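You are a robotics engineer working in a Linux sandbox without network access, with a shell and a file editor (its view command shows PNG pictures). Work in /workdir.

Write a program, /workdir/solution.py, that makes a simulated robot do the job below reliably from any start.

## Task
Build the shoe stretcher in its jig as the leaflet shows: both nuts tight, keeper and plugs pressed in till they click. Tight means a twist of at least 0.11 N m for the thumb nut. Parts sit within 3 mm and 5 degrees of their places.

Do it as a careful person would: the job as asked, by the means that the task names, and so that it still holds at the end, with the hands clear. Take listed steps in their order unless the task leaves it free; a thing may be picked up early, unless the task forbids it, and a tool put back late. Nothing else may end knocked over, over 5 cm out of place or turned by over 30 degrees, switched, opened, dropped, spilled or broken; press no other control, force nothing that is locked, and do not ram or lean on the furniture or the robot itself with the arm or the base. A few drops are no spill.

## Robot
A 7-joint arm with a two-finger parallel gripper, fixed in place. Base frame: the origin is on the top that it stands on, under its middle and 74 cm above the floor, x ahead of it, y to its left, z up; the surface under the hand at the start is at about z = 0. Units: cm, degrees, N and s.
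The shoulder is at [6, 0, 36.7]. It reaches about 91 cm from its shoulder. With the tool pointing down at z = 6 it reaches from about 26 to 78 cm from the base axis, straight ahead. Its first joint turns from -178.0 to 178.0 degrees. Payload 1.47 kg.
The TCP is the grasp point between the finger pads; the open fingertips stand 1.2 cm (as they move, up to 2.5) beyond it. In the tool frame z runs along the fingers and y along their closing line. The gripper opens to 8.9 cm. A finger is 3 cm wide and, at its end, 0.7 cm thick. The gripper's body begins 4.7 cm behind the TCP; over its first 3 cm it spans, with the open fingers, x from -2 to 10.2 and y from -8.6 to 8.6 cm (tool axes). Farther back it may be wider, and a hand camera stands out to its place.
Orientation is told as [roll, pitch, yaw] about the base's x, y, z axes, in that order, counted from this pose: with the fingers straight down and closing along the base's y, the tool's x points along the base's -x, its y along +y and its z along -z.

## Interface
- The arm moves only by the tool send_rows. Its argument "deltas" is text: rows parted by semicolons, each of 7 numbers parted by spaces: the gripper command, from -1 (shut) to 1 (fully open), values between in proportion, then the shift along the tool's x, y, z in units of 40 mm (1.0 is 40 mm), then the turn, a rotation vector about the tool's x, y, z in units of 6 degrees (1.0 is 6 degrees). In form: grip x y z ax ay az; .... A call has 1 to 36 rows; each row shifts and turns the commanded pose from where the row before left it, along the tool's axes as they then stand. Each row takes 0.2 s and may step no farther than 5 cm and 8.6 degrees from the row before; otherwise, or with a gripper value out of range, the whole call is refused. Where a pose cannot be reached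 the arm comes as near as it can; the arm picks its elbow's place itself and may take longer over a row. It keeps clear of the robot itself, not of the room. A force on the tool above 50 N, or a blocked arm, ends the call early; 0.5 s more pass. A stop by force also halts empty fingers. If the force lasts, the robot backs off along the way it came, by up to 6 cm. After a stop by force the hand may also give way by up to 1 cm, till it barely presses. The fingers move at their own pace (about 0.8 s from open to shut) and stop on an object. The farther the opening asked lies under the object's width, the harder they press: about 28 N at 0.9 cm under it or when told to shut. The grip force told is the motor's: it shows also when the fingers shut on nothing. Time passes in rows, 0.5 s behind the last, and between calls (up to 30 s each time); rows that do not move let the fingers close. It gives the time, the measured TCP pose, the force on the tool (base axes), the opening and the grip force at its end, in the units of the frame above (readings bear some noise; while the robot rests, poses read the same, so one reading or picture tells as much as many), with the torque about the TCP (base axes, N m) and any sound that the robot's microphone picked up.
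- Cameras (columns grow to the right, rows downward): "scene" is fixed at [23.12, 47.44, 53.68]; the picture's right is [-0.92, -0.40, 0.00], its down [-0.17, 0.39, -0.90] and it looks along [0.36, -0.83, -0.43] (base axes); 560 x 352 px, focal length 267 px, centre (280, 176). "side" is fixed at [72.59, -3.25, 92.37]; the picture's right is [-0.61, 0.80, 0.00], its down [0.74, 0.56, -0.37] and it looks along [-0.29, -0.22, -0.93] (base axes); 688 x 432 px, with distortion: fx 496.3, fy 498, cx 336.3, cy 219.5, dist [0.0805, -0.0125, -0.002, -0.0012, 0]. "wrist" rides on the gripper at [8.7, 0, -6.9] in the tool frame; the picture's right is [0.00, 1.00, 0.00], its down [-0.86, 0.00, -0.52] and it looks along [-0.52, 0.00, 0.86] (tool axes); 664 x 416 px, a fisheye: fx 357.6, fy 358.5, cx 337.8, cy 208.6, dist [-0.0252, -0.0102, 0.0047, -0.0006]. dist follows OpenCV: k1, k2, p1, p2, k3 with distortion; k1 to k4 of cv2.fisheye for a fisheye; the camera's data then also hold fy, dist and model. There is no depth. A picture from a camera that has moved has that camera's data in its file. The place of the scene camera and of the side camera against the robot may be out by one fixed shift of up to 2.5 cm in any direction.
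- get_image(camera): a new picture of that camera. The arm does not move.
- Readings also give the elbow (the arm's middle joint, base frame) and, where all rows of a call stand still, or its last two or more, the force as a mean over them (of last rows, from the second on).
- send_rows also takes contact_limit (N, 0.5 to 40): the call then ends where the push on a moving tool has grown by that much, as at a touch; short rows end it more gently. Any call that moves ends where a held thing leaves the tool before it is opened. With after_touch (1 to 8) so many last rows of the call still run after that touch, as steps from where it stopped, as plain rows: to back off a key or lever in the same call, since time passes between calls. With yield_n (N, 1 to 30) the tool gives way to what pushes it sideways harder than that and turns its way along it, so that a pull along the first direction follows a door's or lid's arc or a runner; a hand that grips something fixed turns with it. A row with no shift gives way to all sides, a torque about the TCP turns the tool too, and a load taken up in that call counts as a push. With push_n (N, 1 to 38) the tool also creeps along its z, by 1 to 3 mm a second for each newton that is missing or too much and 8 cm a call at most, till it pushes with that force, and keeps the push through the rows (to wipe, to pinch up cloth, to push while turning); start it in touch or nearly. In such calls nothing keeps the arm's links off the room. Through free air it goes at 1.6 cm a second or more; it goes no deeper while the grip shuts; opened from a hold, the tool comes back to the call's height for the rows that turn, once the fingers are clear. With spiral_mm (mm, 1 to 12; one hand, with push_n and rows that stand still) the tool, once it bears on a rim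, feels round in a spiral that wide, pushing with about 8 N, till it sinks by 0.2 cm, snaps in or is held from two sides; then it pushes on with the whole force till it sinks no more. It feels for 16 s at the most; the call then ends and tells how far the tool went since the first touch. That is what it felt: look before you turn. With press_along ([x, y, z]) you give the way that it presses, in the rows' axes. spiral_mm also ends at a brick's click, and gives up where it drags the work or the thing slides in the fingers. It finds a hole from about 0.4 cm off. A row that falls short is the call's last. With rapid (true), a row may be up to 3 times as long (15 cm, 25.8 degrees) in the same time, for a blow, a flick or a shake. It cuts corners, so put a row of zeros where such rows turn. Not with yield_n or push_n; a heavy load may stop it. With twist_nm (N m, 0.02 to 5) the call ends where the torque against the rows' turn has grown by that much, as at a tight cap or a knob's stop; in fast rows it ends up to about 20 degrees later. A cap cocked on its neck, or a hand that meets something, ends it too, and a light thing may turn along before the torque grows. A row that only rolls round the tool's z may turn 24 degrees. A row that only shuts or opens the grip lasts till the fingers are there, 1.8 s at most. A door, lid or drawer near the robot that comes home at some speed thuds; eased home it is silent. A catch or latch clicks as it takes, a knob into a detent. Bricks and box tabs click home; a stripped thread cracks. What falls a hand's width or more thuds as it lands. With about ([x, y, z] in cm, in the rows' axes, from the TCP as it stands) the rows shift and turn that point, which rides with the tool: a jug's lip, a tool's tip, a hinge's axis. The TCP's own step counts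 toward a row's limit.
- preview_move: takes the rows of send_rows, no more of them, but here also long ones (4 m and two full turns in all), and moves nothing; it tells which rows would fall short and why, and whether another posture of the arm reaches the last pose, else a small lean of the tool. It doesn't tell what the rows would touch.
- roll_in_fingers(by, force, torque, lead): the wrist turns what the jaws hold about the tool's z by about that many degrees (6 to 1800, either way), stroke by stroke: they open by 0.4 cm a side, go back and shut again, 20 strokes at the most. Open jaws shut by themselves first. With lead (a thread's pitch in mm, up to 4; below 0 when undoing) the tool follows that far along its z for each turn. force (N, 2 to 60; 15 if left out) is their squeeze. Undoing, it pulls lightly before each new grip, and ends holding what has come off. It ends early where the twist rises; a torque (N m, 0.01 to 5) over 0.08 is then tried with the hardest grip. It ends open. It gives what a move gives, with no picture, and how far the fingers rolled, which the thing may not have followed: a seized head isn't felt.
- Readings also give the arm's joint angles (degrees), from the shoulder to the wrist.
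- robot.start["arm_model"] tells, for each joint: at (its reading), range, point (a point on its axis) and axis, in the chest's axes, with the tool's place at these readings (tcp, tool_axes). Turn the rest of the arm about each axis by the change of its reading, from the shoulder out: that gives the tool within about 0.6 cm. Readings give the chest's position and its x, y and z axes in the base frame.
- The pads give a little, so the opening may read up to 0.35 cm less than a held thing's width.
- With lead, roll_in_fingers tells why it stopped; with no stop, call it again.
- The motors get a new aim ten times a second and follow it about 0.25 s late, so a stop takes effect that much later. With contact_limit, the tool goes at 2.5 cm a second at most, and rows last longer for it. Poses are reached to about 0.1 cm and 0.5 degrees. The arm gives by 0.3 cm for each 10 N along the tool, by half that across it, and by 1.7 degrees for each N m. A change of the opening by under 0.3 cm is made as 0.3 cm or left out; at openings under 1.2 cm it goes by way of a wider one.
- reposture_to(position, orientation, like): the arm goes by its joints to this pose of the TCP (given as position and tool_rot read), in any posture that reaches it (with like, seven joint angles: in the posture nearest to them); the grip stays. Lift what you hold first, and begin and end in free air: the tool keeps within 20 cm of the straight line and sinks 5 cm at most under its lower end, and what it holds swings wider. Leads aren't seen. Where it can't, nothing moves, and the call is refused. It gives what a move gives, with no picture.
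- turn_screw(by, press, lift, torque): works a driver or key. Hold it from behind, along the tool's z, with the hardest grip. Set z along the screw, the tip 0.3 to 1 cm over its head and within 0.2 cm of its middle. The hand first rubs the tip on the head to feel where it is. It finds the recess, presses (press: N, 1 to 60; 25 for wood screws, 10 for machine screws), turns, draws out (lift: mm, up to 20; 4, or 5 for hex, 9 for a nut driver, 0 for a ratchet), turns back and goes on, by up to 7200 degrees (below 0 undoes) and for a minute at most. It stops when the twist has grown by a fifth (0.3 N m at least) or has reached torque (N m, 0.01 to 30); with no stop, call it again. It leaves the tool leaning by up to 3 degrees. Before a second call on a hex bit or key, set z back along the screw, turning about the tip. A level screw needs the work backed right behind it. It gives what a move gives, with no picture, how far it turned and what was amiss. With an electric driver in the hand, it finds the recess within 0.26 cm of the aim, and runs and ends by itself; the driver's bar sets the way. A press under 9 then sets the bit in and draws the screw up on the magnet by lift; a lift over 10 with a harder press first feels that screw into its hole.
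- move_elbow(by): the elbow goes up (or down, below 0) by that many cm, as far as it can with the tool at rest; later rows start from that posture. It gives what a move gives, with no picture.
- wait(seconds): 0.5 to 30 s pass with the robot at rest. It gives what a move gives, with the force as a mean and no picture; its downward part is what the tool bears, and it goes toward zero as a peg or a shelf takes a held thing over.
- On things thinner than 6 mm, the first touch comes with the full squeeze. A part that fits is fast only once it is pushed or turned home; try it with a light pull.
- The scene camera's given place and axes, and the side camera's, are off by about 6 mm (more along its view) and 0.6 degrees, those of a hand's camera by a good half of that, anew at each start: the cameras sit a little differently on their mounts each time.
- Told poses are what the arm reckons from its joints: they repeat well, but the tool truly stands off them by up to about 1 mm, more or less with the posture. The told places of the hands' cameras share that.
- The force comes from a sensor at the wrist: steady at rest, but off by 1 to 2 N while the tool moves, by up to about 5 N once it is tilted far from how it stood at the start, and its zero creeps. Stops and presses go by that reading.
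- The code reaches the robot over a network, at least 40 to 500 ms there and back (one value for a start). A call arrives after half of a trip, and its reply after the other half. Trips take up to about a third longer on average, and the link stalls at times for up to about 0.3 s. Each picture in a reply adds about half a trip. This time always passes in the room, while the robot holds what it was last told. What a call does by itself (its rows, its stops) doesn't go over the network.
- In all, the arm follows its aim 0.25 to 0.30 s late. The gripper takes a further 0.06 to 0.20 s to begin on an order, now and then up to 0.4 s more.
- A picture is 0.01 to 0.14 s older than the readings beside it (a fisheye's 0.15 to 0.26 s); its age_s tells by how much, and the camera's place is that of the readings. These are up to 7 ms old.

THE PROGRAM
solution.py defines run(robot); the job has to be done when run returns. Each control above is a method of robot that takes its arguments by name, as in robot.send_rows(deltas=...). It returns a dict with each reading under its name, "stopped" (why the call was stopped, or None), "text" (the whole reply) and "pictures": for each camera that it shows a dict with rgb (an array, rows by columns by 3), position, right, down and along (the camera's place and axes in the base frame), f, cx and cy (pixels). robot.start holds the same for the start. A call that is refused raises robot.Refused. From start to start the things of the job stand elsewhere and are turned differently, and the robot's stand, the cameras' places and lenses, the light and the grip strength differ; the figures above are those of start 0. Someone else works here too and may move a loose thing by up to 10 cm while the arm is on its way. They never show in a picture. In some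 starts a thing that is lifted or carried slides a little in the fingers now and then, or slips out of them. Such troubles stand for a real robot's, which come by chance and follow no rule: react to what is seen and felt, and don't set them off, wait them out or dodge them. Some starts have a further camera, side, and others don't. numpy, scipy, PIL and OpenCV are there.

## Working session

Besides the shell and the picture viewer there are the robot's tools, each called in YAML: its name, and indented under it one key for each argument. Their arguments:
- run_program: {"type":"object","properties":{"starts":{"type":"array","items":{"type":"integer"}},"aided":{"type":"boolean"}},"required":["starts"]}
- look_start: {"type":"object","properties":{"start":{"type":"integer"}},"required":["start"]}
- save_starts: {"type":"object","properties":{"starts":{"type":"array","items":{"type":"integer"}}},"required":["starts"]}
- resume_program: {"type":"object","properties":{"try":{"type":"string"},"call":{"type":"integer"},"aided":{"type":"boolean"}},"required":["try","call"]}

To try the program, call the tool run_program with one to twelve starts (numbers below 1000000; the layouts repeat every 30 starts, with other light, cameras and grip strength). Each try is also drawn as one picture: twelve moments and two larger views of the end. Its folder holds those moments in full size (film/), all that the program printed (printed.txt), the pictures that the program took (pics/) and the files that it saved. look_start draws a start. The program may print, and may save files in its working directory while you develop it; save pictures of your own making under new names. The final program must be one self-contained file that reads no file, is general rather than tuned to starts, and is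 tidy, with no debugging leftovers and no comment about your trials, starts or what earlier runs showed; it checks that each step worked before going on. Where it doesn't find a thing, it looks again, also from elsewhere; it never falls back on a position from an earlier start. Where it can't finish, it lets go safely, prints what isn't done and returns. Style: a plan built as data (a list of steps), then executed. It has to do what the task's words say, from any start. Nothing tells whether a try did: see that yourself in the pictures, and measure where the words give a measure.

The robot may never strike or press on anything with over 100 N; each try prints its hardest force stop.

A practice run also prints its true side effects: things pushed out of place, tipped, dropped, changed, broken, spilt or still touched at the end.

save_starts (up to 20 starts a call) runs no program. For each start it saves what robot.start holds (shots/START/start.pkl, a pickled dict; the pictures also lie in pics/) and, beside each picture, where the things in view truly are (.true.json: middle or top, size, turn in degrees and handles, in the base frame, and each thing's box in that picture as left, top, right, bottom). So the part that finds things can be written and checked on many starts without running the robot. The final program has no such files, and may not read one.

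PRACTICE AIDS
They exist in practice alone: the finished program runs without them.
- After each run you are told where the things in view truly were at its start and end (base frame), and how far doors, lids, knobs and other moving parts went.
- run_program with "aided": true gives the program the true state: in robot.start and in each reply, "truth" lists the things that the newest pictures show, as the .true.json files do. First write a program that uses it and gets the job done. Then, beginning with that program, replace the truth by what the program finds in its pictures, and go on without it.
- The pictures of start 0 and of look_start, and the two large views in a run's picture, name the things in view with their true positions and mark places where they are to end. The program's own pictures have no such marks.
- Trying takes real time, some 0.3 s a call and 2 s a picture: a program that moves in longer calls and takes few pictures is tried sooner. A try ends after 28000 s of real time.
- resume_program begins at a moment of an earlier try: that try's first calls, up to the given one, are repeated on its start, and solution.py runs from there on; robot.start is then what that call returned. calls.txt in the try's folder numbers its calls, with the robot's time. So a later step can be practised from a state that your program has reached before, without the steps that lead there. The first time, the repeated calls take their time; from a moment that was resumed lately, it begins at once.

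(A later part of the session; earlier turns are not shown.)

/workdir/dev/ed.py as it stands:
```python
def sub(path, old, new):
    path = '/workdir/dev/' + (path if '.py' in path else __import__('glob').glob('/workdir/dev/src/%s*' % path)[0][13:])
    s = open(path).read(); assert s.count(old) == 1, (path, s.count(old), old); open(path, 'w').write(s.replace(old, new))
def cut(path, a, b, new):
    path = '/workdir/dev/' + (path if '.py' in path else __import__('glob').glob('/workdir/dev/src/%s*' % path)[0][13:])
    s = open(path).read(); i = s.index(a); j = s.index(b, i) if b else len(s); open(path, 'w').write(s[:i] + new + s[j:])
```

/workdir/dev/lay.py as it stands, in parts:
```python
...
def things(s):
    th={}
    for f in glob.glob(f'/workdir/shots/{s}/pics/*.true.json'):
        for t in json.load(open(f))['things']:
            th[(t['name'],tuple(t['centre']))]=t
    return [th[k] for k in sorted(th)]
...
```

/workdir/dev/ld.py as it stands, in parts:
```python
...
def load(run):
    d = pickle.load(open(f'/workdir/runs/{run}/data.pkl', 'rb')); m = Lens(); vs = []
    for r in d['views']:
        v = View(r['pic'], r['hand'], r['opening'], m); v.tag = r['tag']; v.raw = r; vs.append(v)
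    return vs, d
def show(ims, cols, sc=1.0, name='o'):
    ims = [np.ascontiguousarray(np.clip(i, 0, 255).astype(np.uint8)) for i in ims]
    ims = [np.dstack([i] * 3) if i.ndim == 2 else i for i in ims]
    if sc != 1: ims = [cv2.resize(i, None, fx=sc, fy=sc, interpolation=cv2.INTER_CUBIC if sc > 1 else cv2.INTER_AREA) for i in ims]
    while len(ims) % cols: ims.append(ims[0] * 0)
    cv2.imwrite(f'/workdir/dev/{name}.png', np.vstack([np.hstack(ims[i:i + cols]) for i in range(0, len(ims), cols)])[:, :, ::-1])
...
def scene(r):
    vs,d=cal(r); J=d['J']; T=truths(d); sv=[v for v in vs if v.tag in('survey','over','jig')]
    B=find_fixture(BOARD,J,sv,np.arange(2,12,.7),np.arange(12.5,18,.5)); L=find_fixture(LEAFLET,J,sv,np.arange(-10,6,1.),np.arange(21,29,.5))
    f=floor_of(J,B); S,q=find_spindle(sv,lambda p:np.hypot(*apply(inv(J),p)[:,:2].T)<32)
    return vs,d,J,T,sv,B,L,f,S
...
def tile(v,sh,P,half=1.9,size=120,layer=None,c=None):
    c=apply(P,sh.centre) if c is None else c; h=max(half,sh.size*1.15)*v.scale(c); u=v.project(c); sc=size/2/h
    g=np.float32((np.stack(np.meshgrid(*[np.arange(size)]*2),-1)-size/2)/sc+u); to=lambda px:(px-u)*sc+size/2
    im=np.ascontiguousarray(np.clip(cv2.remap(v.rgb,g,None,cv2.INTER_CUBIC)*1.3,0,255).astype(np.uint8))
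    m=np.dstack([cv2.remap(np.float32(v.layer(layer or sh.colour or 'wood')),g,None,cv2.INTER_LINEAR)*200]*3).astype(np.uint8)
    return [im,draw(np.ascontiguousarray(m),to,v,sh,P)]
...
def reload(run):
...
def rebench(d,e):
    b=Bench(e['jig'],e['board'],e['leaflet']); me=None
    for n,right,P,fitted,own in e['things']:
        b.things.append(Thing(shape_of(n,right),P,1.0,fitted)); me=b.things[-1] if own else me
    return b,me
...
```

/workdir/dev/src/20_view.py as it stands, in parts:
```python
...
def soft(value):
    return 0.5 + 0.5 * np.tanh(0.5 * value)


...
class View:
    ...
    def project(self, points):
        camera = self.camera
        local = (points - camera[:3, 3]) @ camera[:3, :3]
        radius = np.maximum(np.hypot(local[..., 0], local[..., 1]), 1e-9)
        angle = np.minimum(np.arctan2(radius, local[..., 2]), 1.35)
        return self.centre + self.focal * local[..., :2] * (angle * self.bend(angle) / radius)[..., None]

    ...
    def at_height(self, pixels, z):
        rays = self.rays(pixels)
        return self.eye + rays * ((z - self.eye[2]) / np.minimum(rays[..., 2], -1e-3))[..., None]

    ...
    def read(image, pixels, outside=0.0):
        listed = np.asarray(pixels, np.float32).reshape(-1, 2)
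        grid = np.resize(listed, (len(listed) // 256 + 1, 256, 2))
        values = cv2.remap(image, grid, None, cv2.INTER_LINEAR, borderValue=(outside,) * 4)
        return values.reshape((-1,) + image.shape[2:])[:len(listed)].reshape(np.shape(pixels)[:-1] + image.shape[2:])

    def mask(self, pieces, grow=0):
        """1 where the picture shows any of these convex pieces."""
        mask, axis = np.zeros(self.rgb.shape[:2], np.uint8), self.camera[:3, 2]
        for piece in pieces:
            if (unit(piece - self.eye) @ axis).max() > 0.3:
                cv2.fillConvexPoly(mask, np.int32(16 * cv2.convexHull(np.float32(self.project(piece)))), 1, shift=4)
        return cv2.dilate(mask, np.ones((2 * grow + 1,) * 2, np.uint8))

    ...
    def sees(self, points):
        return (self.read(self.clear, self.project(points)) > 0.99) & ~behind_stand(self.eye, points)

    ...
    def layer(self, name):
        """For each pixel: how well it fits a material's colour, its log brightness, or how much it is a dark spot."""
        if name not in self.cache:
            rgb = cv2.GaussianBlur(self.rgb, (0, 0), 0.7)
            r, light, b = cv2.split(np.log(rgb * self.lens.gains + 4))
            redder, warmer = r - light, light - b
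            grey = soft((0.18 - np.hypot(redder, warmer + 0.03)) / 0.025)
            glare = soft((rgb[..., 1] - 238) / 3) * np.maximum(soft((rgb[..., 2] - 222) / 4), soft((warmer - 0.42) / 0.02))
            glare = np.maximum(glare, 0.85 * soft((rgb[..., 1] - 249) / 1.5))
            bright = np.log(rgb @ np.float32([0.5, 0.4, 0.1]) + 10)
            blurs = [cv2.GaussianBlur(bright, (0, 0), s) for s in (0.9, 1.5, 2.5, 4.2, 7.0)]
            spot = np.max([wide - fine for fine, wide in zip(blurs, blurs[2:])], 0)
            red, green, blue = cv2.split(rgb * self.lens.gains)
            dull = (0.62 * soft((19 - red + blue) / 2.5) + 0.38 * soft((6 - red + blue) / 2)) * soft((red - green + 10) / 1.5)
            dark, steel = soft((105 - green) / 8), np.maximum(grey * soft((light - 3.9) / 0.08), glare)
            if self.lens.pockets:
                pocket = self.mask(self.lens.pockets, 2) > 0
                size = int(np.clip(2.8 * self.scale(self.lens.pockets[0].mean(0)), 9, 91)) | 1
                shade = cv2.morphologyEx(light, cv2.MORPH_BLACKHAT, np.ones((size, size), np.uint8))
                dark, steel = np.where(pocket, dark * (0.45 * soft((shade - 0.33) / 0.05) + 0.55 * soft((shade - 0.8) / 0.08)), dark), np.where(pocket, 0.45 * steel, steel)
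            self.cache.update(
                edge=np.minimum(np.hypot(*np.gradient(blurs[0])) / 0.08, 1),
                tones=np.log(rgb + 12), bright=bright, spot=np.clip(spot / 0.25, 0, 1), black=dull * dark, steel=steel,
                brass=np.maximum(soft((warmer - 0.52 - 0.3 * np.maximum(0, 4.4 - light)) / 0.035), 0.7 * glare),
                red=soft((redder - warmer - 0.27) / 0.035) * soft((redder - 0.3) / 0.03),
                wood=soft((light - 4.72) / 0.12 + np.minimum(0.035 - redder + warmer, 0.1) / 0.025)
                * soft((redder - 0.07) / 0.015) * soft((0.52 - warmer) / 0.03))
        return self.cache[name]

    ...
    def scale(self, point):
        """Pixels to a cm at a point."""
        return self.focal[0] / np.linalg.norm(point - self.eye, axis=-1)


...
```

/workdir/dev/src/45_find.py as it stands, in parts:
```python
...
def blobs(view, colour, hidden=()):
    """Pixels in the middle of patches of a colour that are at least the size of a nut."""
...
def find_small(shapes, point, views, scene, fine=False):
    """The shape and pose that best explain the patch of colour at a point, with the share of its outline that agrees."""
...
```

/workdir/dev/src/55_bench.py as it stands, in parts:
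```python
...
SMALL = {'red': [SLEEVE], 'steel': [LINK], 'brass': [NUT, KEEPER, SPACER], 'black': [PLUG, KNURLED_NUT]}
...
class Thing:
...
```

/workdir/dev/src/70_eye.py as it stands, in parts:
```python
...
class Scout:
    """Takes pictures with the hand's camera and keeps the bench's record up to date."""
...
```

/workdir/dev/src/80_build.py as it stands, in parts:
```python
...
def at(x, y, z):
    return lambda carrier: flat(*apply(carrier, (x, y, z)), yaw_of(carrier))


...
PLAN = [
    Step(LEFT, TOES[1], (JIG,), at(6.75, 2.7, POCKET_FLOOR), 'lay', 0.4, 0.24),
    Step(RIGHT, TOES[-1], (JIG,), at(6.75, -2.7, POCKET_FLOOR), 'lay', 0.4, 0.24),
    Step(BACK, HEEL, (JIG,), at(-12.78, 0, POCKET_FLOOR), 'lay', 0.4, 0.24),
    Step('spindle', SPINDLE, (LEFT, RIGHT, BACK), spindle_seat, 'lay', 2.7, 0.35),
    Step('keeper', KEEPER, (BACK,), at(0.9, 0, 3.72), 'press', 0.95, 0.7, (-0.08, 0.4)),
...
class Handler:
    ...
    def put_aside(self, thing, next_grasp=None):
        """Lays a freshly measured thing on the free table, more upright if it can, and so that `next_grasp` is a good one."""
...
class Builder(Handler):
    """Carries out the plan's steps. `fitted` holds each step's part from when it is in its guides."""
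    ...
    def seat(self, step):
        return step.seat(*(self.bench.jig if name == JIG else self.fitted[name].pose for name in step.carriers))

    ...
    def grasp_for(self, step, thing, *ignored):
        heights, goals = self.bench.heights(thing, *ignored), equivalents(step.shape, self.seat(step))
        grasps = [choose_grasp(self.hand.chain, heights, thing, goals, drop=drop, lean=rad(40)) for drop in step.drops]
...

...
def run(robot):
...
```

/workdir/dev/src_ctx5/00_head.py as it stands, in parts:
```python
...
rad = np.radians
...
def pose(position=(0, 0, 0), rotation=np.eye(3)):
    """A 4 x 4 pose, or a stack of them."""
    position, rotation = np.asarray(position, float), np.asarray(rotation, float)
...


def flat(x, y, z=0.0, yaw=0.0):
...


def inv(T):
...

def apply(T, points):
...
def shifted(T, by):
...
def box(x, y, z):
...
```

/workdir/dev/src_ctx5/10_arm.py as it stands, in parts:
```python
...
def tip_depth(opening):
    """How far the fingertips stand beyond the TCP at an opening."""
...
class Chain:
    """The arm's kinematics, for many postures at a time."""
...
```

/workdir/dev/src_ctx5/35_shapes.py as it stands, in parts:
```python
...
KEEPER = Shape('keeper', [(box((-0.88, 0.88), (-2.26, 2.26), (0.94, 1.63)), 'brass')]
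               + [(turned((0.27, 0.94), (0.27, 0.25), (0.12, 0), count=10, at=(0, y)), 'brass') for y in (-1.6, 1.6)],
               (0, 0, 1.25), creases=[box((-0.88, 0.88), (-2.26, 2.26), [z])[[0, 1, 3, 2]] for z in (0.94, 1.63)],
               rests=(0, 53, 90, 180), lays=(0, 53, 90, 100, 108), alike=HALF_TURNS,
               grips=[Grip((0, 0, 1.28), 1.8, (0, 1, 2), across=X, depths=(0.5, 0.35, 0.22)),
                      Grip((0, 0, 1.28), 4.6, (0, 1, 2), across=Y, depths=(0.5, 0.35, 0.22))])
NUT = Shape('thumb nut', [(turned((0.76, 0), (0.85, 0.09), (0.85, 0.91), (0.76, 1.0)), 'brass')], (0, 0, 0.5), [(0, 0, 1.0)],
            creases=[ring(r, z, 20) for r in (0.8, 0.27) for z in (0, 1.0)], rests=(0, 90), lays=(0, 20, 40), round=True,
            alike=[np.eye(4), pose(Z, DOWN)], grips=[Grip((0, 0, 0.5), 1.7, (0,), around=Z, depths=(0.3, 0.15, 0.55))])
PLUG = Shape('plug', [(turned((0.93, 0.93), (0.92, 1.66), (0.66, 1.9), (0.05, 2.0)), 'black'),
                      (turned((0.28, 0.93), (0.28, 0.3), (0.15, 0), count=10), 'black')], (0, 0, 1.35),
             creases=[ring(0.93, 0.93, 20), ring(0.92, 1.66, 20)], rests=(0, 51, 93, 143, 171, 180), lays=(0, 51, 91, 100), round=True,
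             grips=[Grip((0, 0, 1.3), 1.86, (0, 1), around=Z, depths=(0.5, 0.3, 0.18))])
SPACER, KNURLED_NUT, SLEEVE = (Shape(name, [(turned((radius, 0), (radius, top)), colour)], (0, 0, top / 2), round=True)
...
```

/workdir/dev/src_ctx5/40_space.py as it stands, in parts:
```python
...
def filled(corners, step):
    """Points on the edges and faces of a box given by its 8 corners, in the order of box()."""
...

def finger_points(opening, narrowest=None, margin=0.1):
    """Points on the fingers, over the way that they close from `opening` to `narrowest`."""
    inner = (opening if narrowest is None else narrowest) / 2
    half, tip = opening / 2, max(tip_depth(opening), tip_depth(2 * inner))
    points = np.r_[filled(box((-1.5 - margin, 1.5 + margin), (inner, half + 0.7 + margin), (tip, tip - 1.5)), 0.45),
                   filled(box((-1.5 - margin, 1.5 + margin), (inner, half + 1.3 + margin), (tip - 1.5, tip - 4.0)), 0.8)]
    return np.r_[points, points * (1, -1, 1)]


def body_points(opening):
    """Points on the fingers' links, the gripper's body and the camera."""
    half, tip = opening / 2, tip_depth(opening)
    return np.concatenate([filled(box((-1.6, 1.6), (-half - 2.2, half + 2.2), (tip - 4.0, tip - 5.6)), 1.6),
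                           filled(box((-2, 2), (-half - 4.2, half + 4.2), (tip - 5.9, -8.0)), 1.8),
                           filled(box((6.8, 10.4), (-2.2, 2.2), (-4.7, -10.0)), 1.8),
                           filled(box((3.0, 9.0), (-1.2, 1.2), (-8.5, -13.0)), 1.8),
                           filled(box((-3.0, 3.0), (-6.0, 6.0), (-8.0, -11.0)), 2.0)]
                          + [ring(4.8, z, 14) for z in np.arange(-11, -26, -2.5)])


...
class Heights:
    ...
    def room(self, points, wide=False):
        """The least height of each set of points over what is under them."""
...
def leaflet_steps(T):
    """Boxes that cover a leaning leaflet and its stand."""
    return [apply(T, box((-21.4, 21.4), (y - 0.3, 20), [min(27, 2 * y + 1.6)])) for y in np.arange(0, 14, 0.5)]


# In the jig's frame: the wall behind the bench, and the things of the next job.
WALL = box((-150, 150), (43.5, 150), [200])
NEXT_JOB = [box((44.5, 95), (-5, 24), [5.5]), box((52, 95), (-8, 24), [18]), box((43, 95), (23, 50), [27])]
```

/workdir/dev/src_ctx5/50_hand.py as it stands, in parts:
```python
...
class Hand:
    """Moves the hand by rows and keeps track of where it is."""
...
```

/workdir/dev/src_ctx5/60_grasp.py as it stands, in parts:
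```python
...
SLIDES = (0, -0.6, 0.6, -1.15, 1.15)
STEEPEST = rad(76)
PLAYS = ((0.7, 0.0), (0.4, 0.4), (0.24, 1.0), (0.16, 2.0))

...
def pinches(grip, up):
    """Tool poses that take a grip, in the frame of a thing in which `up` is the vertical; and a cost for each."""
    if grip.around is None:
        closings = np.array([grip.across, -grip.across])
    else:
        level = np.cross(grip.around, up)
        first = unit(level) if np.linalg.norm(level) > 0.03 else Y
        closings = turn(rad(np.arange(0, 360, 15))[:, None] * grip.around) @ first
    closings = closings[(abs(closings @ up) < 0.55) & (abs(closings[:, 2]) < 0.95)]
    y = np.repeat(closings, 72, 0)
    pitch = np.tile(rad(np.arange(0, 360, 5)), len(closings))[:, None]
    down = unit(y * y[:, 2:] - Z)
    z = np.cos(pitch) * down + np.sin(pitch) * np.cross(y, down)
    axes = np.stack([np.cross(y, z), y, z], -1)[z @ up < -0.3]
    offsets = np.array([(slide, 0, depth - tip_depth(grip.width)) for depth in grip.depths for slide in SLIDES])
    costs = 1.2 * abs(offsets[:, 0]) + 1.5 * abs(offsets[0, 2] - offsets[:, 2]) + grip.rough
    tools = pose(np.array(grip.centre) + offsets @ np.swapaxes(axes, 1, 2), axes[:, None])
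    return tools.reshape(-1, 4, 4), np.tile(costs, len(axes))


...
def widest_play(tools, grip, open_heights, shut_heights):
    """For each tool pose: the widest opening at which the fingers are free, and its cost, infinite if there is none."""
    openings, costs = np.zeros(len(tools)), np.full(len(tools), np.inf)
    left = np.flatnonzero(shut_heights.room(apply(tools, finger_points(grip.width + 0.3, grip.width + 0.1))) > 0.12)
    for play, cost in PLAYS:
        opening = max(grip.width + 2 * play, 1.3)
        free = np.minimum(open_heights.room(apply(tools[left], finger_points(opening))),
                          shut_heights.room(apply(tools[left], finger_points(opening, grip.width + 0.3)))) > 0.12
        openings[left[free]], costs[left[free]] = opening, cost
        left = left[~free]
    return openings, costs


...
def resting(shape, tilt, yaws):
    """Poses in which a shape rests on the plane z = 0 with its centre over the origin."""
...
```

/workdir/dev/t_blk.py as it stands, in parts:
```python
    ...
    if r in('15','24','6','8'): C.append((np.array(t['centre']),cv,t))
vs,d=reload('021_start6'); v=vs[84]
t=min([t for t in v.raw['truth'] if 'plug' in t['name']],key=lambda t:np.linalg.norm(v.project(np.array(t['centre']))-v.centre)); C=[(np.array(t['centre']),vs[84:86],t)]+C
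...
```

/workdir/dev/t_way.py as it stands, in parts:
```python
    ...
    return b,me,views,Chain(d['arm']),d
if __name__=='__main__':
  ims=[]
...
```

View /workdir/dev/o.png

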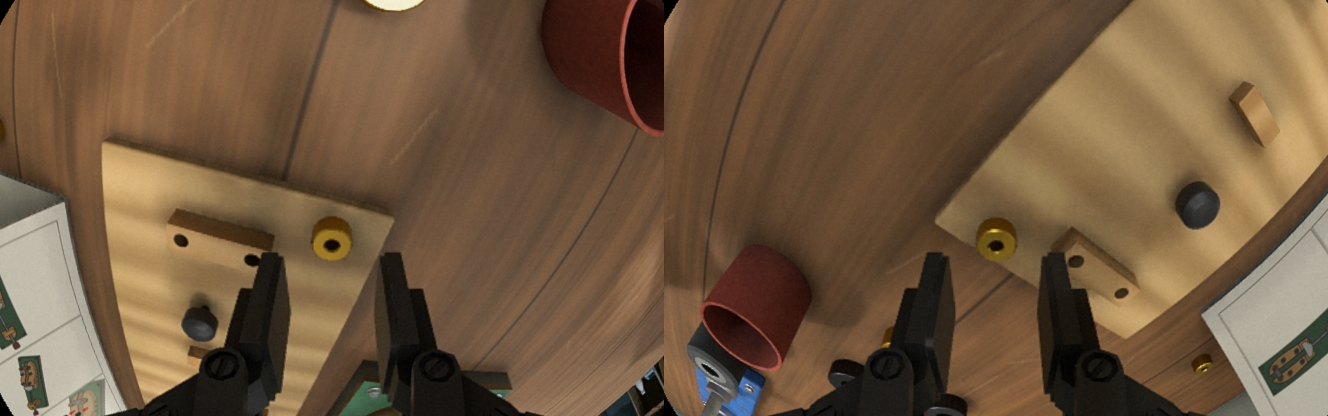

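```bash
cd /workdir/dev; export OMP_NUM_THREADS=1; ./lg 022_start5 'notice' 48 170 | grep -v '^ *fit\|send_rows'; ./lg 022_start9 'do  left' 50 200 | grep -v '^ *fit\|notice'
```

```text
  notice_big + <spindle [ 3.28 10.31  2.96] y-0.7 t0.5 s0.79> 
  notice_big + <toe half [-21.95   0.82   0.1 ] y93.5 t0.7 s6.16> 
  notice_big + <toe half [-32.93   4.79   0.1 ] y106.5 t0.4 s5.85> 
  notice_big + <heel block [24.76  2.11 -0.12] y-176.4 t0.1 s6.39> 
  notice_small + <sleeve [38.8   3.   -0.15] y90.4 t0.4 s0.81> 
  notice_small + <toe link [19.99 13.66  1.58] y179.3 t0.5 s0.96> 
  notice_small + <thumb nut [ 3.91 -9.74  0.04] y90.2 t0.2 s0.71> 
  notice_small + <thumb nut [20.78 -6.64  0.42] y-131.3 t90.0 s0.70> 
  notice_small + <keeper [35.79 17.02 -0.35] y120.9 t0.5 s0.68> 
  notice_small + <spacer [37.09 12.01 -0.24] y79.8 t0.1 s0.85> 
  notice_small + <plug [12.08  0.05  2.35] y-85.4 t93.0 s0.59> 
  notice_small + <knurled nut [42.5  18.52 -0.03] y96.9 t0.1 s0.89> 
  notice_small + <plug [22.7  16.29  1.16] y23.8 t50.9 s0.73> 
  notice_small + <knurled nut [44.08 11.01 -0.37] y92.3 t0.1 s0.94> 
  notice_small + <plug [-23.77  20.1    0.65] y10.5 t50.9 s0.94> 
> do  left toe half [call 16, t 38]
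  > inspect  <plug [12.08  0.05  2.35] y-85.4 t93.0 s0.59> [call 16, t 38]
    #18 reposture_to  p[32.67, -27.1, 16.9] q[ -47    3   -2  140   13   42 -135] F[0.1, 0.1, 0.0] M[-0.02, 0.02, 0.0] w8.88  
  < inspect True <plug [12.05  1.19  1.28] y87.4 t0.0 s0.75> TRUE bunion plug d[-0.   -0.03  0.08] dyaw 1.4 tilt 0
  > put_aside  <plug [12.05  1.19  1.28] y87.4 t0.0 s0.75> [call 22, t 60]
    < choose_grasp <grasp c0.06 w1.9 open 3.3/3.3 lean 0/0 q[ -58.   22.    0.  148.    0.    9. -100.]>
    > take  <plug [12.05  1.19  1.28] y87.4 t0.0 s0.75>  [call 22, t 60]
    > set_down    3.26 [call 29, t 84]
      touch True [-0.04 -0.05  0.34]
  > inspect  <toe half [-32.93   4.79   0.1 ] y106.5 t0.4 s5.85> [call 33, t 94]
    #39 reposture_to  p[38.24, 20.26, 16.0] q[  28    2    1  145   10   34 -113] F[0.0, 0.1, -0.4] M[0.0, 0.0, 0.0] w8.88  
  < inspect True <toe half [-32.95   4.81   0.  ] y106.2 t0.0 s6.39> TRUE toe half d[-0.05 -0.03 -0.05] dyaw 0.2 tilt 0
  < choose_grasp <grasp c1.39 w3.6 open 5.0/5.0 lean 10/10 q[ 30.  21.   0. 154.   9.  15.   5.]>
  > take  <toe half [-32.95   4.81   0.  ] y106.2 t0.0 s6.39>  [call 41, t 116]
  > insert  left toe half [call 48, t 128]
    in hand  TRUE toe half d[-0.07  0.29  0.02] dyaw 0.1 tilt 0
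    jig moved [-0.02  0.1 ] 0.01
    touch True [-0.01 -0.08  1.29]
    spiral [0.06 0.13 1.12]
    in hand  TRUE toe half d[0.   0.27 0.04] dyaw 0.0 tilt 9
    jig moved [ 0.01 -0.  ] -0.08
> do  left toe half [call 15, t 31]
  > inspect  <spindle [ 4.64 -2.58  2.49] y117.5 t23.1 s0.64> [call 15, t 31]
  < inspect True <spindle [ 4.66 -2.74  2.65] y117.7 t25.4 s0.60> TRUE spreader spindle d[ 0.06 -0.14  0.05] dyaw 0.7 tilt 23
  > put_aside  <spindle [ 4.66 -2.74  2.65] y117.7 t25.4 s0.60> [call 19, t 46]
    < choose_grasp <grasp c1.47 w1.0 open 2.4/2.4 lean 15/10 q[ 49.  22.   0. 144.  18.  28.  94.]>
    > take  <spindle [ 4.66 -2.74  2.65] y117.7 t25.4 s0.60>  [call 19, t 46]
      #24 send_rows {'contact_limit': 6} p[27.1, 26.2, 4.88] q[ 37  22   9 143   8  27 100] F[0.1, 0.3, -0.1] M[-0.05, 0.03, 0.02] w2.41  
    > set_down    2.40 [call 26, t 56]
      #28 send_rows {'contact_limit': 4} p[48.4, 8.15, 3.63] q[ 17  30  -4 142   3  -2  99] F[0.4, 0.2, -1.8] M[0.04, 0.06, 0.0] w0.95 stopped in row 9: TOUCH 
      touch True [0.08 0.01 0.44]
  > inspect  <toe half [-33.97   5.56  -0.34] y91.3 t0.8 s5.51> [call 30, t 65]
    #32 reposture_to  p[48.34, 8.17, 10.65] q[ 11  15  -1 145  -9   9 110] F[0.0, 0.5, 0.0] M[-0.07, -0.01, -0.01] w2.41  
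    #37 reposture_to  p[-4.91, 32.25, 13.85] q[ 95   5   3 147  33  42  40] F[0.4, 0.3, 0.0] M[-0.05, 0.06, 0.02] w8.87  
  < inspect True <toe half [-33.8    5.66   0.  ] y90.7 t0.0 s5.45> TRUE toe half d[-0.11 -0.03 -0.05] dyaw -0.3 tilt 0
  < choose_grasp None
  < choose_grasp None
  > put_aside  <toe half [-33.8    5.66   0.  ] y90.7 t0.0 s5.45>  [call 39, t 80]
    < choose_grasp <grasp c4.97 w0.4 open 1.8/1.8 lean 25/25 q[ 99.  29.   0. 157. -31. -30.  -7.]>
    < choose_grasp <grasp c2.11 w3.6 open 5.0/5.0 lean 15/15 q[100.  33.   0. 129.  45.  21.  57.]>
    < choose_grasp <grasp c4.98 w0.4 open 1.8/1.8 lean 25/25 q[ 99.  29.   0. 157. -31. -30.  -7.]>
    < choose_grasp <grasp c1.59 w3.6 open 5.0/5.0 lean 15/15 q[101.  34.   0. 125.  30.  29.  43.]>
    > take  <toe half [-33.8    5.66   0.  ] y90.7 t0.0 s5.45>  [call 39, t 80]
      #44 send_rows {'contact_limit': 6} p[-9.15, 35.64, 5.72] q[ 98  29   0 156 -31 -29  -6] F[0.5, 0.4, 0.6] M[-0.08, 0.06, 0.05] w1.77  
    > set_down    1.82 [call 46, t 95]
      TROUBLE no free way for the hand
    TROUBLE no free way for the hand
  TROUBLE no free way for the hand
> recover  [call 46, t 95]
  > set_down    1.82 [call 47, t 96]
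    TROUBLE no free way for the hand
  #48 send_rows {'contact_limit': 4} p[-9.09, 35.6, 5.72] q[ 97  29   0 156 -30 -29  -7] F[0.5, 0.3, 0.6] M[-0.06, -0.01, 0.05] w0.44 stopped in row 24: TOUCH 
  touch True [ 0.05 -0.    5.72]
> do  left toe half [call 50, t 104]
  TROUBLE no toe half to be found
> recover  [call 50, t 104]
> do  left toe half [call 51, t 113]
  TROUBLE no toe half to be found
> recover  [call 51, t 113]
> do  left toe half [call 52, t 121]
  TROUBLE no toe half to be found
> recover  [call 52, t 121]
> do  left toe half [call 53, t 128]
  TROUBLE no toe half to be found
> recover  [call 53, t 128]
> do  left toe half [call 54, t 133]
  #56 reposture_to  p[-9.05, 35.54, 23.31] q[  88    1    9  133 -147  -28  115] F[0.0, 0.8, 0.3] M[-0.12, -0.01, 0.04] w1.19  
```

View /workdir/runs/022_start9/film.png

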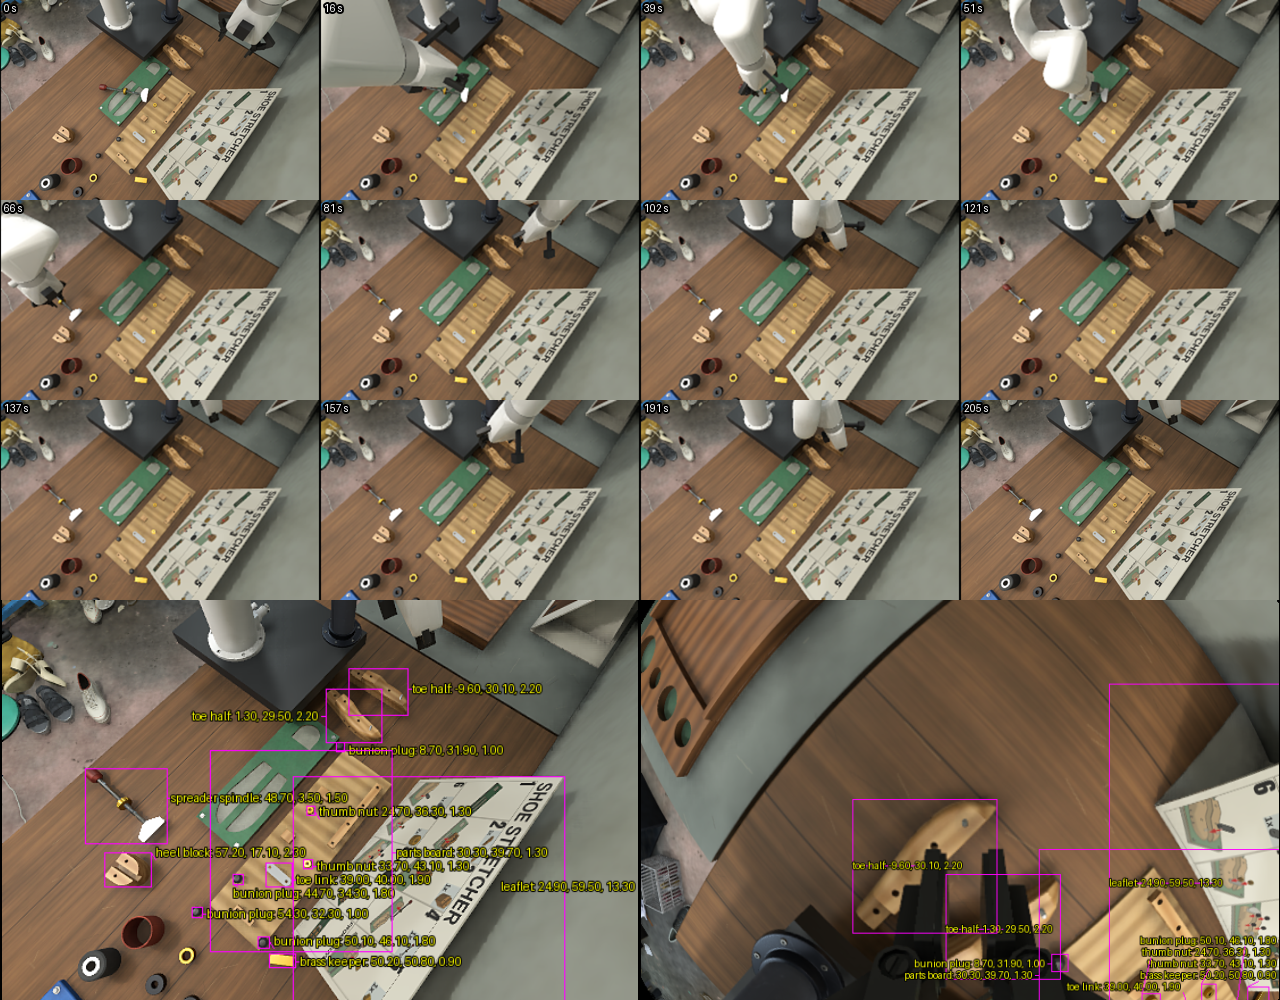

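```bash
cd /workdir/dev; export OMP_NUM_THREADS=1; cat > t_x.py <<'E'
exec(open('/workdir/dev/ld.py').read())
vs,d=reload('022_start5'); e=d['events'][0]; b,me=rebench(d,e); c=np.array([26.9,-21.4,2.2]); print(apply(inv(b.jig),c), e['view'])
b.things=[t for t in b.things if t.shape is not PLUG]; sc=b.scene('black')
ims=[]; V=vs[:e['view']]
for v in V:
    if v.sees(c):
        ims+=tile(v,PLUG,pose(c-Z),3.0,150); px=blobs(v,'black',sc.hidden); print(np.linalg.norm(px-v.project(c),axis=1).min()/v.scale(c), np.linalg.norm(v.eye-c))
near=sorted((v for v in V if v.sees(c)),key=lambda v:-v.scale(c))[:3]
sh,T,a=find_small(SMALL['black'],c,near,sc); print(sh and sh.name,a,T is not None and apply(inv(b.jig)@T,sh.centre))
show(ims,10)
E
python t_x.py
```

```text
Traceback (most recent call last):
  File "/workdir/dev/t_x.py", line 2, in <module>
    vs,d=reload('022_start5'); e=d['events'][0]; b,me=rebench(d,e); c=np.array([26.9,-21.4,2.2]); print(apply(inv(b.jig),c), e['view'])
                                                      ~~~~~~~^^^^^
  File "<string>", line 80, in rebench
KeyError: 'jig'
```

View /workdir/dev/o.png

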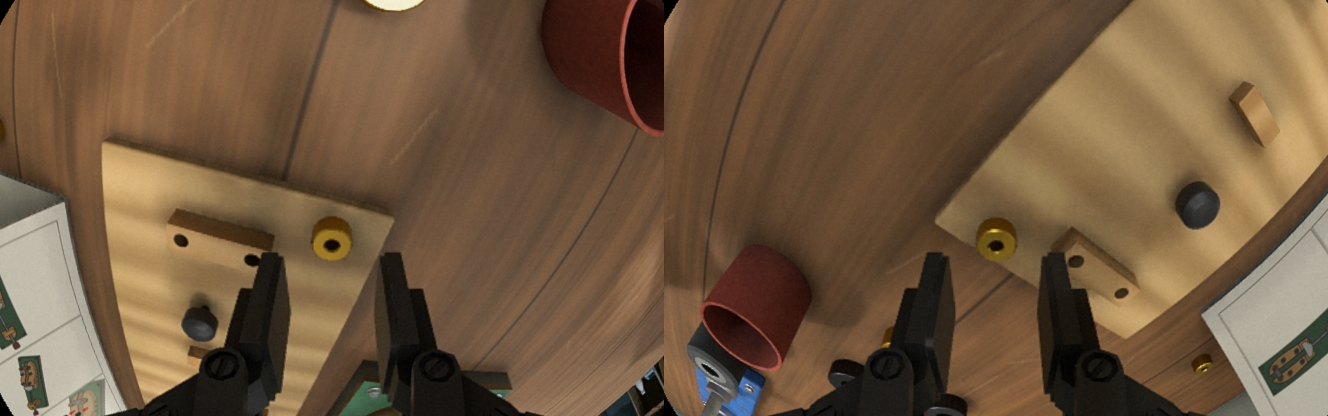

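```bash
cd /workdir/dev; export OMP_NUM_THREADS=1; sed -i "s/e=d\['events'\]\[0\]/e=[e for e in d['events'] if e['name']=='inspect'][0]/" t_x.py; python t_x.py && echo drawn
```

```text
[2.422 2.382 2.2  ] 6
0.5205326811517966 44.20987340582182
0.5812360854576823 41.90023856145192
0.18583638311283154 47.60288258021018
0.7069808213082402 21.828331009870997
0.5810889908667436 21.84467201524711
None 0.0 False
drawn
```

View /workdir/dev/o.png

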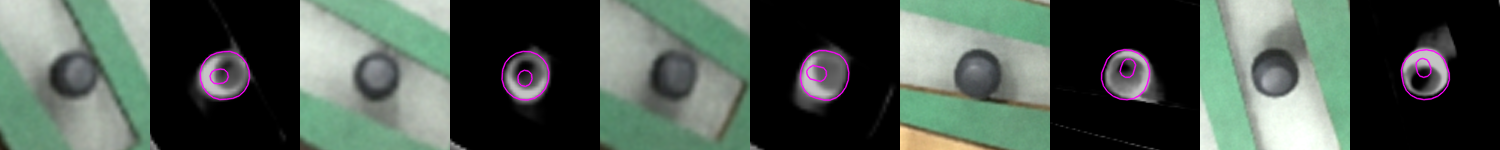

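```bash
cd /workdir/dev; export OMP_NUM_THREADS=1; cp src/20_view.py /tmp/20.py; python - <<'E'
from ed import *
cut('20', "            if self.lens.pockets:\n", "            self.cache.update(", """            scale = np.clip(self.scale(self.at_height(self.centre, 1.0)), 3, 32)
            shade = cv2.morphologyEx(light, cv2.MORPH_BLACKHAT, np.ones((int(2.8 * scale) | 1,) * 2, np.uint8))
            pocket = self.mask(self.lens.pockets, 2) > 0
            dark = np.where(pocket, dark * (0.45 * soft((shade - 0.33) / 0.05) + 0.55 * soft((shade - 0.8) / 0.08)), dark)
            steel = np.where(pocket, 0.45 * steel, steel)
            ringed = cv2.morphologyEx(dull * dark, cv2.MORPH_CLOSE, cv2.getStructuringElement(cv2.MORPH_ELLIPSE, (int(1.3 * scale) | 1,) * 2))
""")
sub('20', "black=dull * dark,", "black=np.maximum(dull * dark, ringed * soft((6 - red + blue) / 2)),")
E
python t_x.py | tail -1; ./reg '019_start[15]' 021 022
```

```text
plug 0.9418025187737206 [2.353 2.375 2.499]
15 plug [-0.    0.28  0.03] a0.49 tilt 143/147 slants [55, 56] apart 72 d [15, 15]
8 plug [-0.15 -0.02  0.22] a0.62 tilt 93/93 slants [56, 56] apart 81 d [15, 15]
2 of 43 mean [ 0.002 -0.005 -0.064  0.837] sd [0.069 0.072 0.057 0.102] mina 0.5063506852168504 18s
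11 thumb nut [0.41 0.03 0.16] a0.50 tilt 56/0 slants [57, 56] apart 82 d [16, 16]
1 of 22 mean [-0.004 -0.005 -0.074  0.896] sd [0.079 0.05  0.059 0.105] mina 0.5680606213855021 19s
0 of 11 mean [-0.016  0.023 -0.12   0.87 ] sd [0.061 0.052 0.066 0.058] mina 0.7412872159369245 12s
021_start3 77 bad plug t35 true bunion plug t153 d[-0.06 -0.31 -0.2 ]
021_start3 110 missed bunion plug t153
022_start2 63 false spacer [37.  12.1  0.7]
022_start8 57 bad plug t142 true bunion plug t96 d[-0.03  0.08  0.19]
022_start8 70 bad plug t63 true bunion plug t93 d[0.15 0.21 0.  ]
Counter({'ok': 141, 'none': 13, 'bad': 3, 'missed': 1, 'false': 1}) mean dp 0.080 dt 0.1
```

```bash
cd /workdir/dev; export OMP_NUM_THREADS=1; ls ../shots | wc -l; ls ../shots/0 ../shots/0/pics | head -20; cat > t_x.py <<'E'
exec(open('/workdir/dev/ld.py').read())
import json
im=np.full((560,900,3),255,np.uint8); to=lambda p:(int((p[0]+45)*9),int((38-p[1])*9))
col={'thumb nut':(220,160,0),'bunion plug':(0,0,0),'brass keeper':(255,0,0),'toe link':(0,0,255),'toe half':(0,160,0),'heel block':(160,0,160),'leaflet':(0,200,200)}
for p in glob.glob('/workdir/shots/*'):
    T={}
    for f in glob.glob(p+'/**/*.true.json',recursive=True):
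        j=json.load(open(f)); j=j if isinstance(j,list) else j.get('things') or list(j.values())[0]
        for t in j: T[(t['name'],tuple(t['centre']))]=t
    B=[t for t in T.values() if t['name']=='parts board']
    if not B: continue
    J=flat(*B[0]['centre'][:2],0,rad(B[0]['yaw']))@flat(-6.2,-15.2)
    for t in T.values():
        if t['name'] in col: cv2.circle(im,to(apply(inv(J),t['centre'])),4,col[t['name']],-1)
    cv2.drawMarker(im,to(apply(inv(J),[6,0,0])),(128,128,128))
for a,b in (((-17,-6),(17,6)),((-15.55,8.45),(27.95,21.95)),((-23,24.7),(19,38))): cv2.rectangle(im,to(a),to(b),(100,100,100))
show([im],1)
E
python t_x.py
```

```text
30
../shots/0:
pics
start.pkl

../shots/0/pics:
000_scene.json
000_scene.png
000_scene.true.json
000_side.json
000_side.png
000_side.true.json
000_wrist.json
000_wrist.png
000_wrist.true.json
```

View /workdir/dev/o.png

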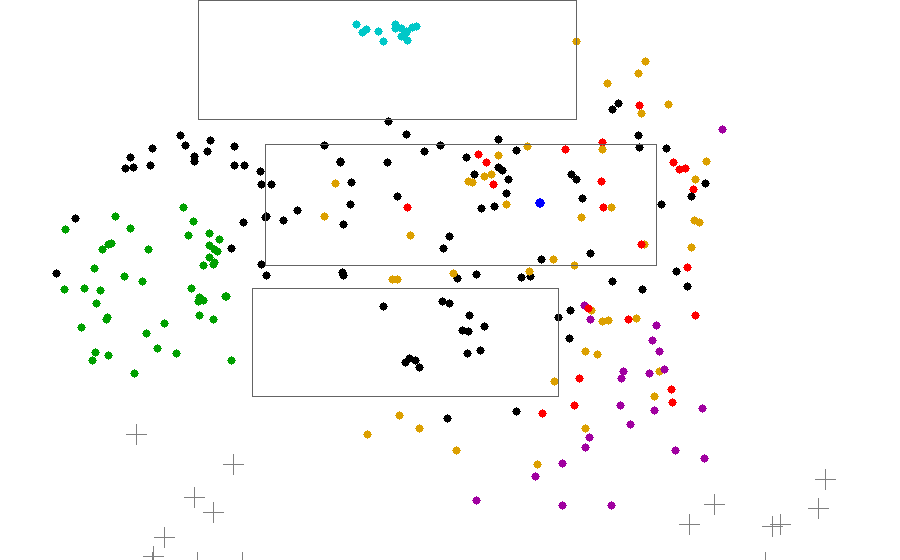

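```bash
cd /workdir/dev; export OMP_NUM_THREADS=1; cat > t_hard.py <<'E'
# synthetic hard places for small things: is there any way to take them?
exec(open('/workdir/dev/ld.py').read())
from multiprocessing import Pool
from collections import Counter
def built(run):
    vs,d=reload(run); e=[e for e in d['events'] if e['name']=='inspect'][-1]; b,_=rebench(d,e)
    B=Builder.__new__(Builder); B.hand=Hand.__new__(Hand); B.hand.chain=Chain(d['arm']); B.scout=Scout(B.hand); B.scout.bench=b; B.fitted={}; b.things=[]; B.troubled=[]; B.failed=[]
    for s in PLAN[:6]: B.fitted[s.name]=Thing(s.shape,B.seat(s),1,True); b.things.append(B.fitted[s.name])
    return B,b
def cases(run,n,zones=('gap','leaf','end','rail')):
    B,b=built(run); rng=np.random.default_rng(int(run.split('start')[1])); lf=inv(b.jig)@b.leaflet; out=[]
    for zone in zones:
      for _ in range(n):
        sh,tilt=[(NUT,0),(PLUG,0),(PLUG,51),(PLUG,93),(PLUG,180),(NUT,90),(KEEPER,0),(KEEPER,90)][rng.choice(8,p=[.26,.14,.16,.16,.12,.04,.06,.06])]
        for _ in range(300):
            p=dict(gap=[rng.uniform(-16,17),rng.uniform(6.3,8.3),0],leaf=apply(lf,[rng.uniform(-12,20),rng.uniform(-2.4,-.5),0]),end=apply(lf,[rng.uniform(22,26),rng.uniform(0,8),0]),rail=[rng.uniform(-15,27),rng.uniform(9,21.5),.8])[zone]
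            T=b.jig@shifted(resting(sh,tilt,np.array([rng.uniform(0,7)]))[0],p); P=apply(T,sh.points)
            L=apply(inv(b.leaflet),P)
            if (P[:,2]-b.ground.at(P)).min()>-.03 and not ((abs(L[:,0])<21)&(L[:,1]*1.96>L[:,2])).any(): out.append((zone,sh,tilt,T)); break
    return B,b,out
def one(run):
    B,b,C=cases(run,int(sys.argv[1])); out=[]
    for zone,sh,tilt,T in C:
        t=Thing(sh,T); b.things.append(t); t0=time.time(); g=None; how='none'
        step={NUT:PLAN[6],PLUG:PLAN[8],KEEPER:PLAN[4]}[sh]
        if sh is not KEEPER: g=B.grasp_for(step,t); how='direct' if g else how
        if not g:
            B.take=lambda th,gr:setattr(B,'g',gr); B.set_down=lambda *a:None; B.g=None; B.nudge=lambda th,*a:setattr(B,'g','nudge')
            try: B.put_aside(t); g=B.g; how='nudge' if g=='nudge' else 'aside'
            except Trouble: pass
        out.append((zone,sh.name,tilt,how,getattr(g,'cost',0),time.time()-t0,run,apply(inv(b.jig),t.middle).round(1))); b.things.remove(t)
    return out
if __name__=='__main__':
    R=[x for o in Pool(2).map(one,['022_start2','022_start7','022_start8','022_start11','021_start0','021_start6'],1) for x in o]
    for z in ('gap','leaf','end','rail'):
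        r=[x for x in R if x[0]==z]; print(z,dict(Counter(x[3] for x in r)),'cost %.1f'%np.mean([x[4] for x in r if x[4]]),'time %.1f max %.1f'%(np.mean([x[5] for x in r]),max(x[5] for x in r)),dict(Counter('%s%d'%(x[1][-3:],x[2]) for x in r if x[3]=='none')))
E
timeout 550 python t_hard.py 8
```

```text
gap {'direct': 9, 'none': 27, 'aside': 12} cost 2.4 time 0.3 max 1.6 {'lug93': 9, 'nut0': 10, 'nut90': 2, 'lug51': 1, 'per90': 4, 'lug180': 1}
leaf {'none': 39, 'aside': 6, 'direct': 3} cost 4.1 time 0.3 max 0.9 {'nut0': 8, 'lug51': 13, 'lug93': 7, 'nut90': 2, 'per0': 3, 'lug180': 4, 'lug0': 2}
end {'aside': 10, 'none': 21, 'direct': 17} cost 1.7 time 0.4 max 1.3 {'lug51': 4, 'lug93': 5, 'per90': 3, 'nut0': 5, 'lug0': 2, 'lug180': 1, 'nut90': 1}
rail {'aside': 28, 'direct': 19, 'none': 1} cost 2.5 time 0.9 max 15.6 {'lug93': 1}
```

```bash
cd /workdir/dev; export OMP_NUM_THREADS=1; python - <<'E'
from ed import *
cut('40', "def finger_points(", "def body_points(", '''def finger_points(opening, narrowest=None, margin=0.1):
    """Points on the fingers, which taper to their ends, over the way that they close from `opening` to `narrowest`."""
    inner = (opening if narrowest is None else narrowest) / 2
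    half, tip = opening / 2, max(tip_depth(opening), tip_depth(2 * inner))
    across, outer = (-1.5 - margin, 1.5 + margin), half + 0.7 + margin
    end = box(across, (inner, outer), (tip, tip - 1.5))
    end[[3, 7], 1] += 0.3
    points = np.r_[filled(end, 0.4), filled(box(across, (inner, outer + 0.6), (tip - 1.5, tip - 4.0)), 0.8)]
    return np.r_[points, points * (1, -1, 1)]


''')
cut('40', '    return [apply(T, box((-21.4, 21.4)', "\n\n# In the jig's", "    return [apply(T, box((-21.2, 21.2), (y - 0.15, 20), [min(27, 2 * y + 0.5)])) for y in np.arange(0, 14, 0.25)]\n")
sub('60', "PLAYS = ((0.7, 0.0), (0.4, 0.4), (0.24, 1.0), (0.16, 2.0))", "# The play of each open finger, the margin kept round the fingers, and what such a grasp costs.\nPLAYS = ((0.7, 0.1, 0.0), (0.4, 0.1, 0.4), (0.24, 0.1, 1.0), (0.16, 0.1, 2.0), (0.5, -0.03, 3.0), (0.2, -0.03, 4.0))")
cut('60', "    left = np.flatnonzero(shut_heights.room", "        openings[left[free]]", """    left = np.flatnonzero(shut_heights.room(apply(tools, finger_points(grip.width + 0.5, grip.width + 0.4, -0.03))) > 0)
    for play, margin, cost in PLAYS:
        opening = max(grip.width + 2 * play, 1.3)
        free = np.minimum(open_heights.room(apply(tools[left], finger_points(opening, None, margin))),
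                          shut_heights.room(apply(tools[left], finger_points(opening, grip.width + 0.4 - 3 * margin, margin)))) > margin + 0.03
""")
sub('60', "costs = 1.2 * abs(offsets[:, 0]) + 1.5 * abs(offsets[0, 2] - offsets[:, 2]) + grip.rough", "costs = np.array([1.2 * abs(slide) + 1.5 * abs(depth - grip.depths[0]) + 12 * max(0.1 - depth, 0) + grip.rough\n                      for depth in grip.depths for slide in SLIDES])")
sub('35', "across=X, depths=(0.5, 0.35, 0.22))", "across=X, depths=(0.5, 0.35, 0.22, 0, -0.15))")
sub('35', "across=Y, depths=(0.5, 0.35, 0.22))", "across=Y, depths=(0.5, 0.35, 0.22, 0, -0.15))")
sub('35', "depths=(0.3, 0.15, 0.55)", "depths=(0.3, 0.15, 0.55, 0, -0.15)")
sub('35', "depths=(0.5, 0.3, 0.18)", "depths=(0.5, 0.3, 0.18, 0, -0.15)")
E
timeout 550 python t_hard.py 8
```

```text
gap {'direct': 19, 'none': 9, 'aside': 20} cost 5.4 time 0.4 max 2.2 {'lug93': 5, 'lug51': 1, 'nut0': 2, 'nut90': 1}
leaf {'direct': 22, 'none': 14, 'aside': 12} cost 5.5 time 0.4 max 1.4 {'lug51': 7, 'lug93': 5, 'nut90': 2}
end {'aside': 14, 'none': 8, 'direct': 26} cost 3.6 time 0.6 max 3.8 {'lug51': 2, 'lug93': 2, 'per90': 3, 'lug0': 1}
rail {'aside': 22, 'direct': 26} cost 4.6 time 1.3 max 24.9 {}
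```

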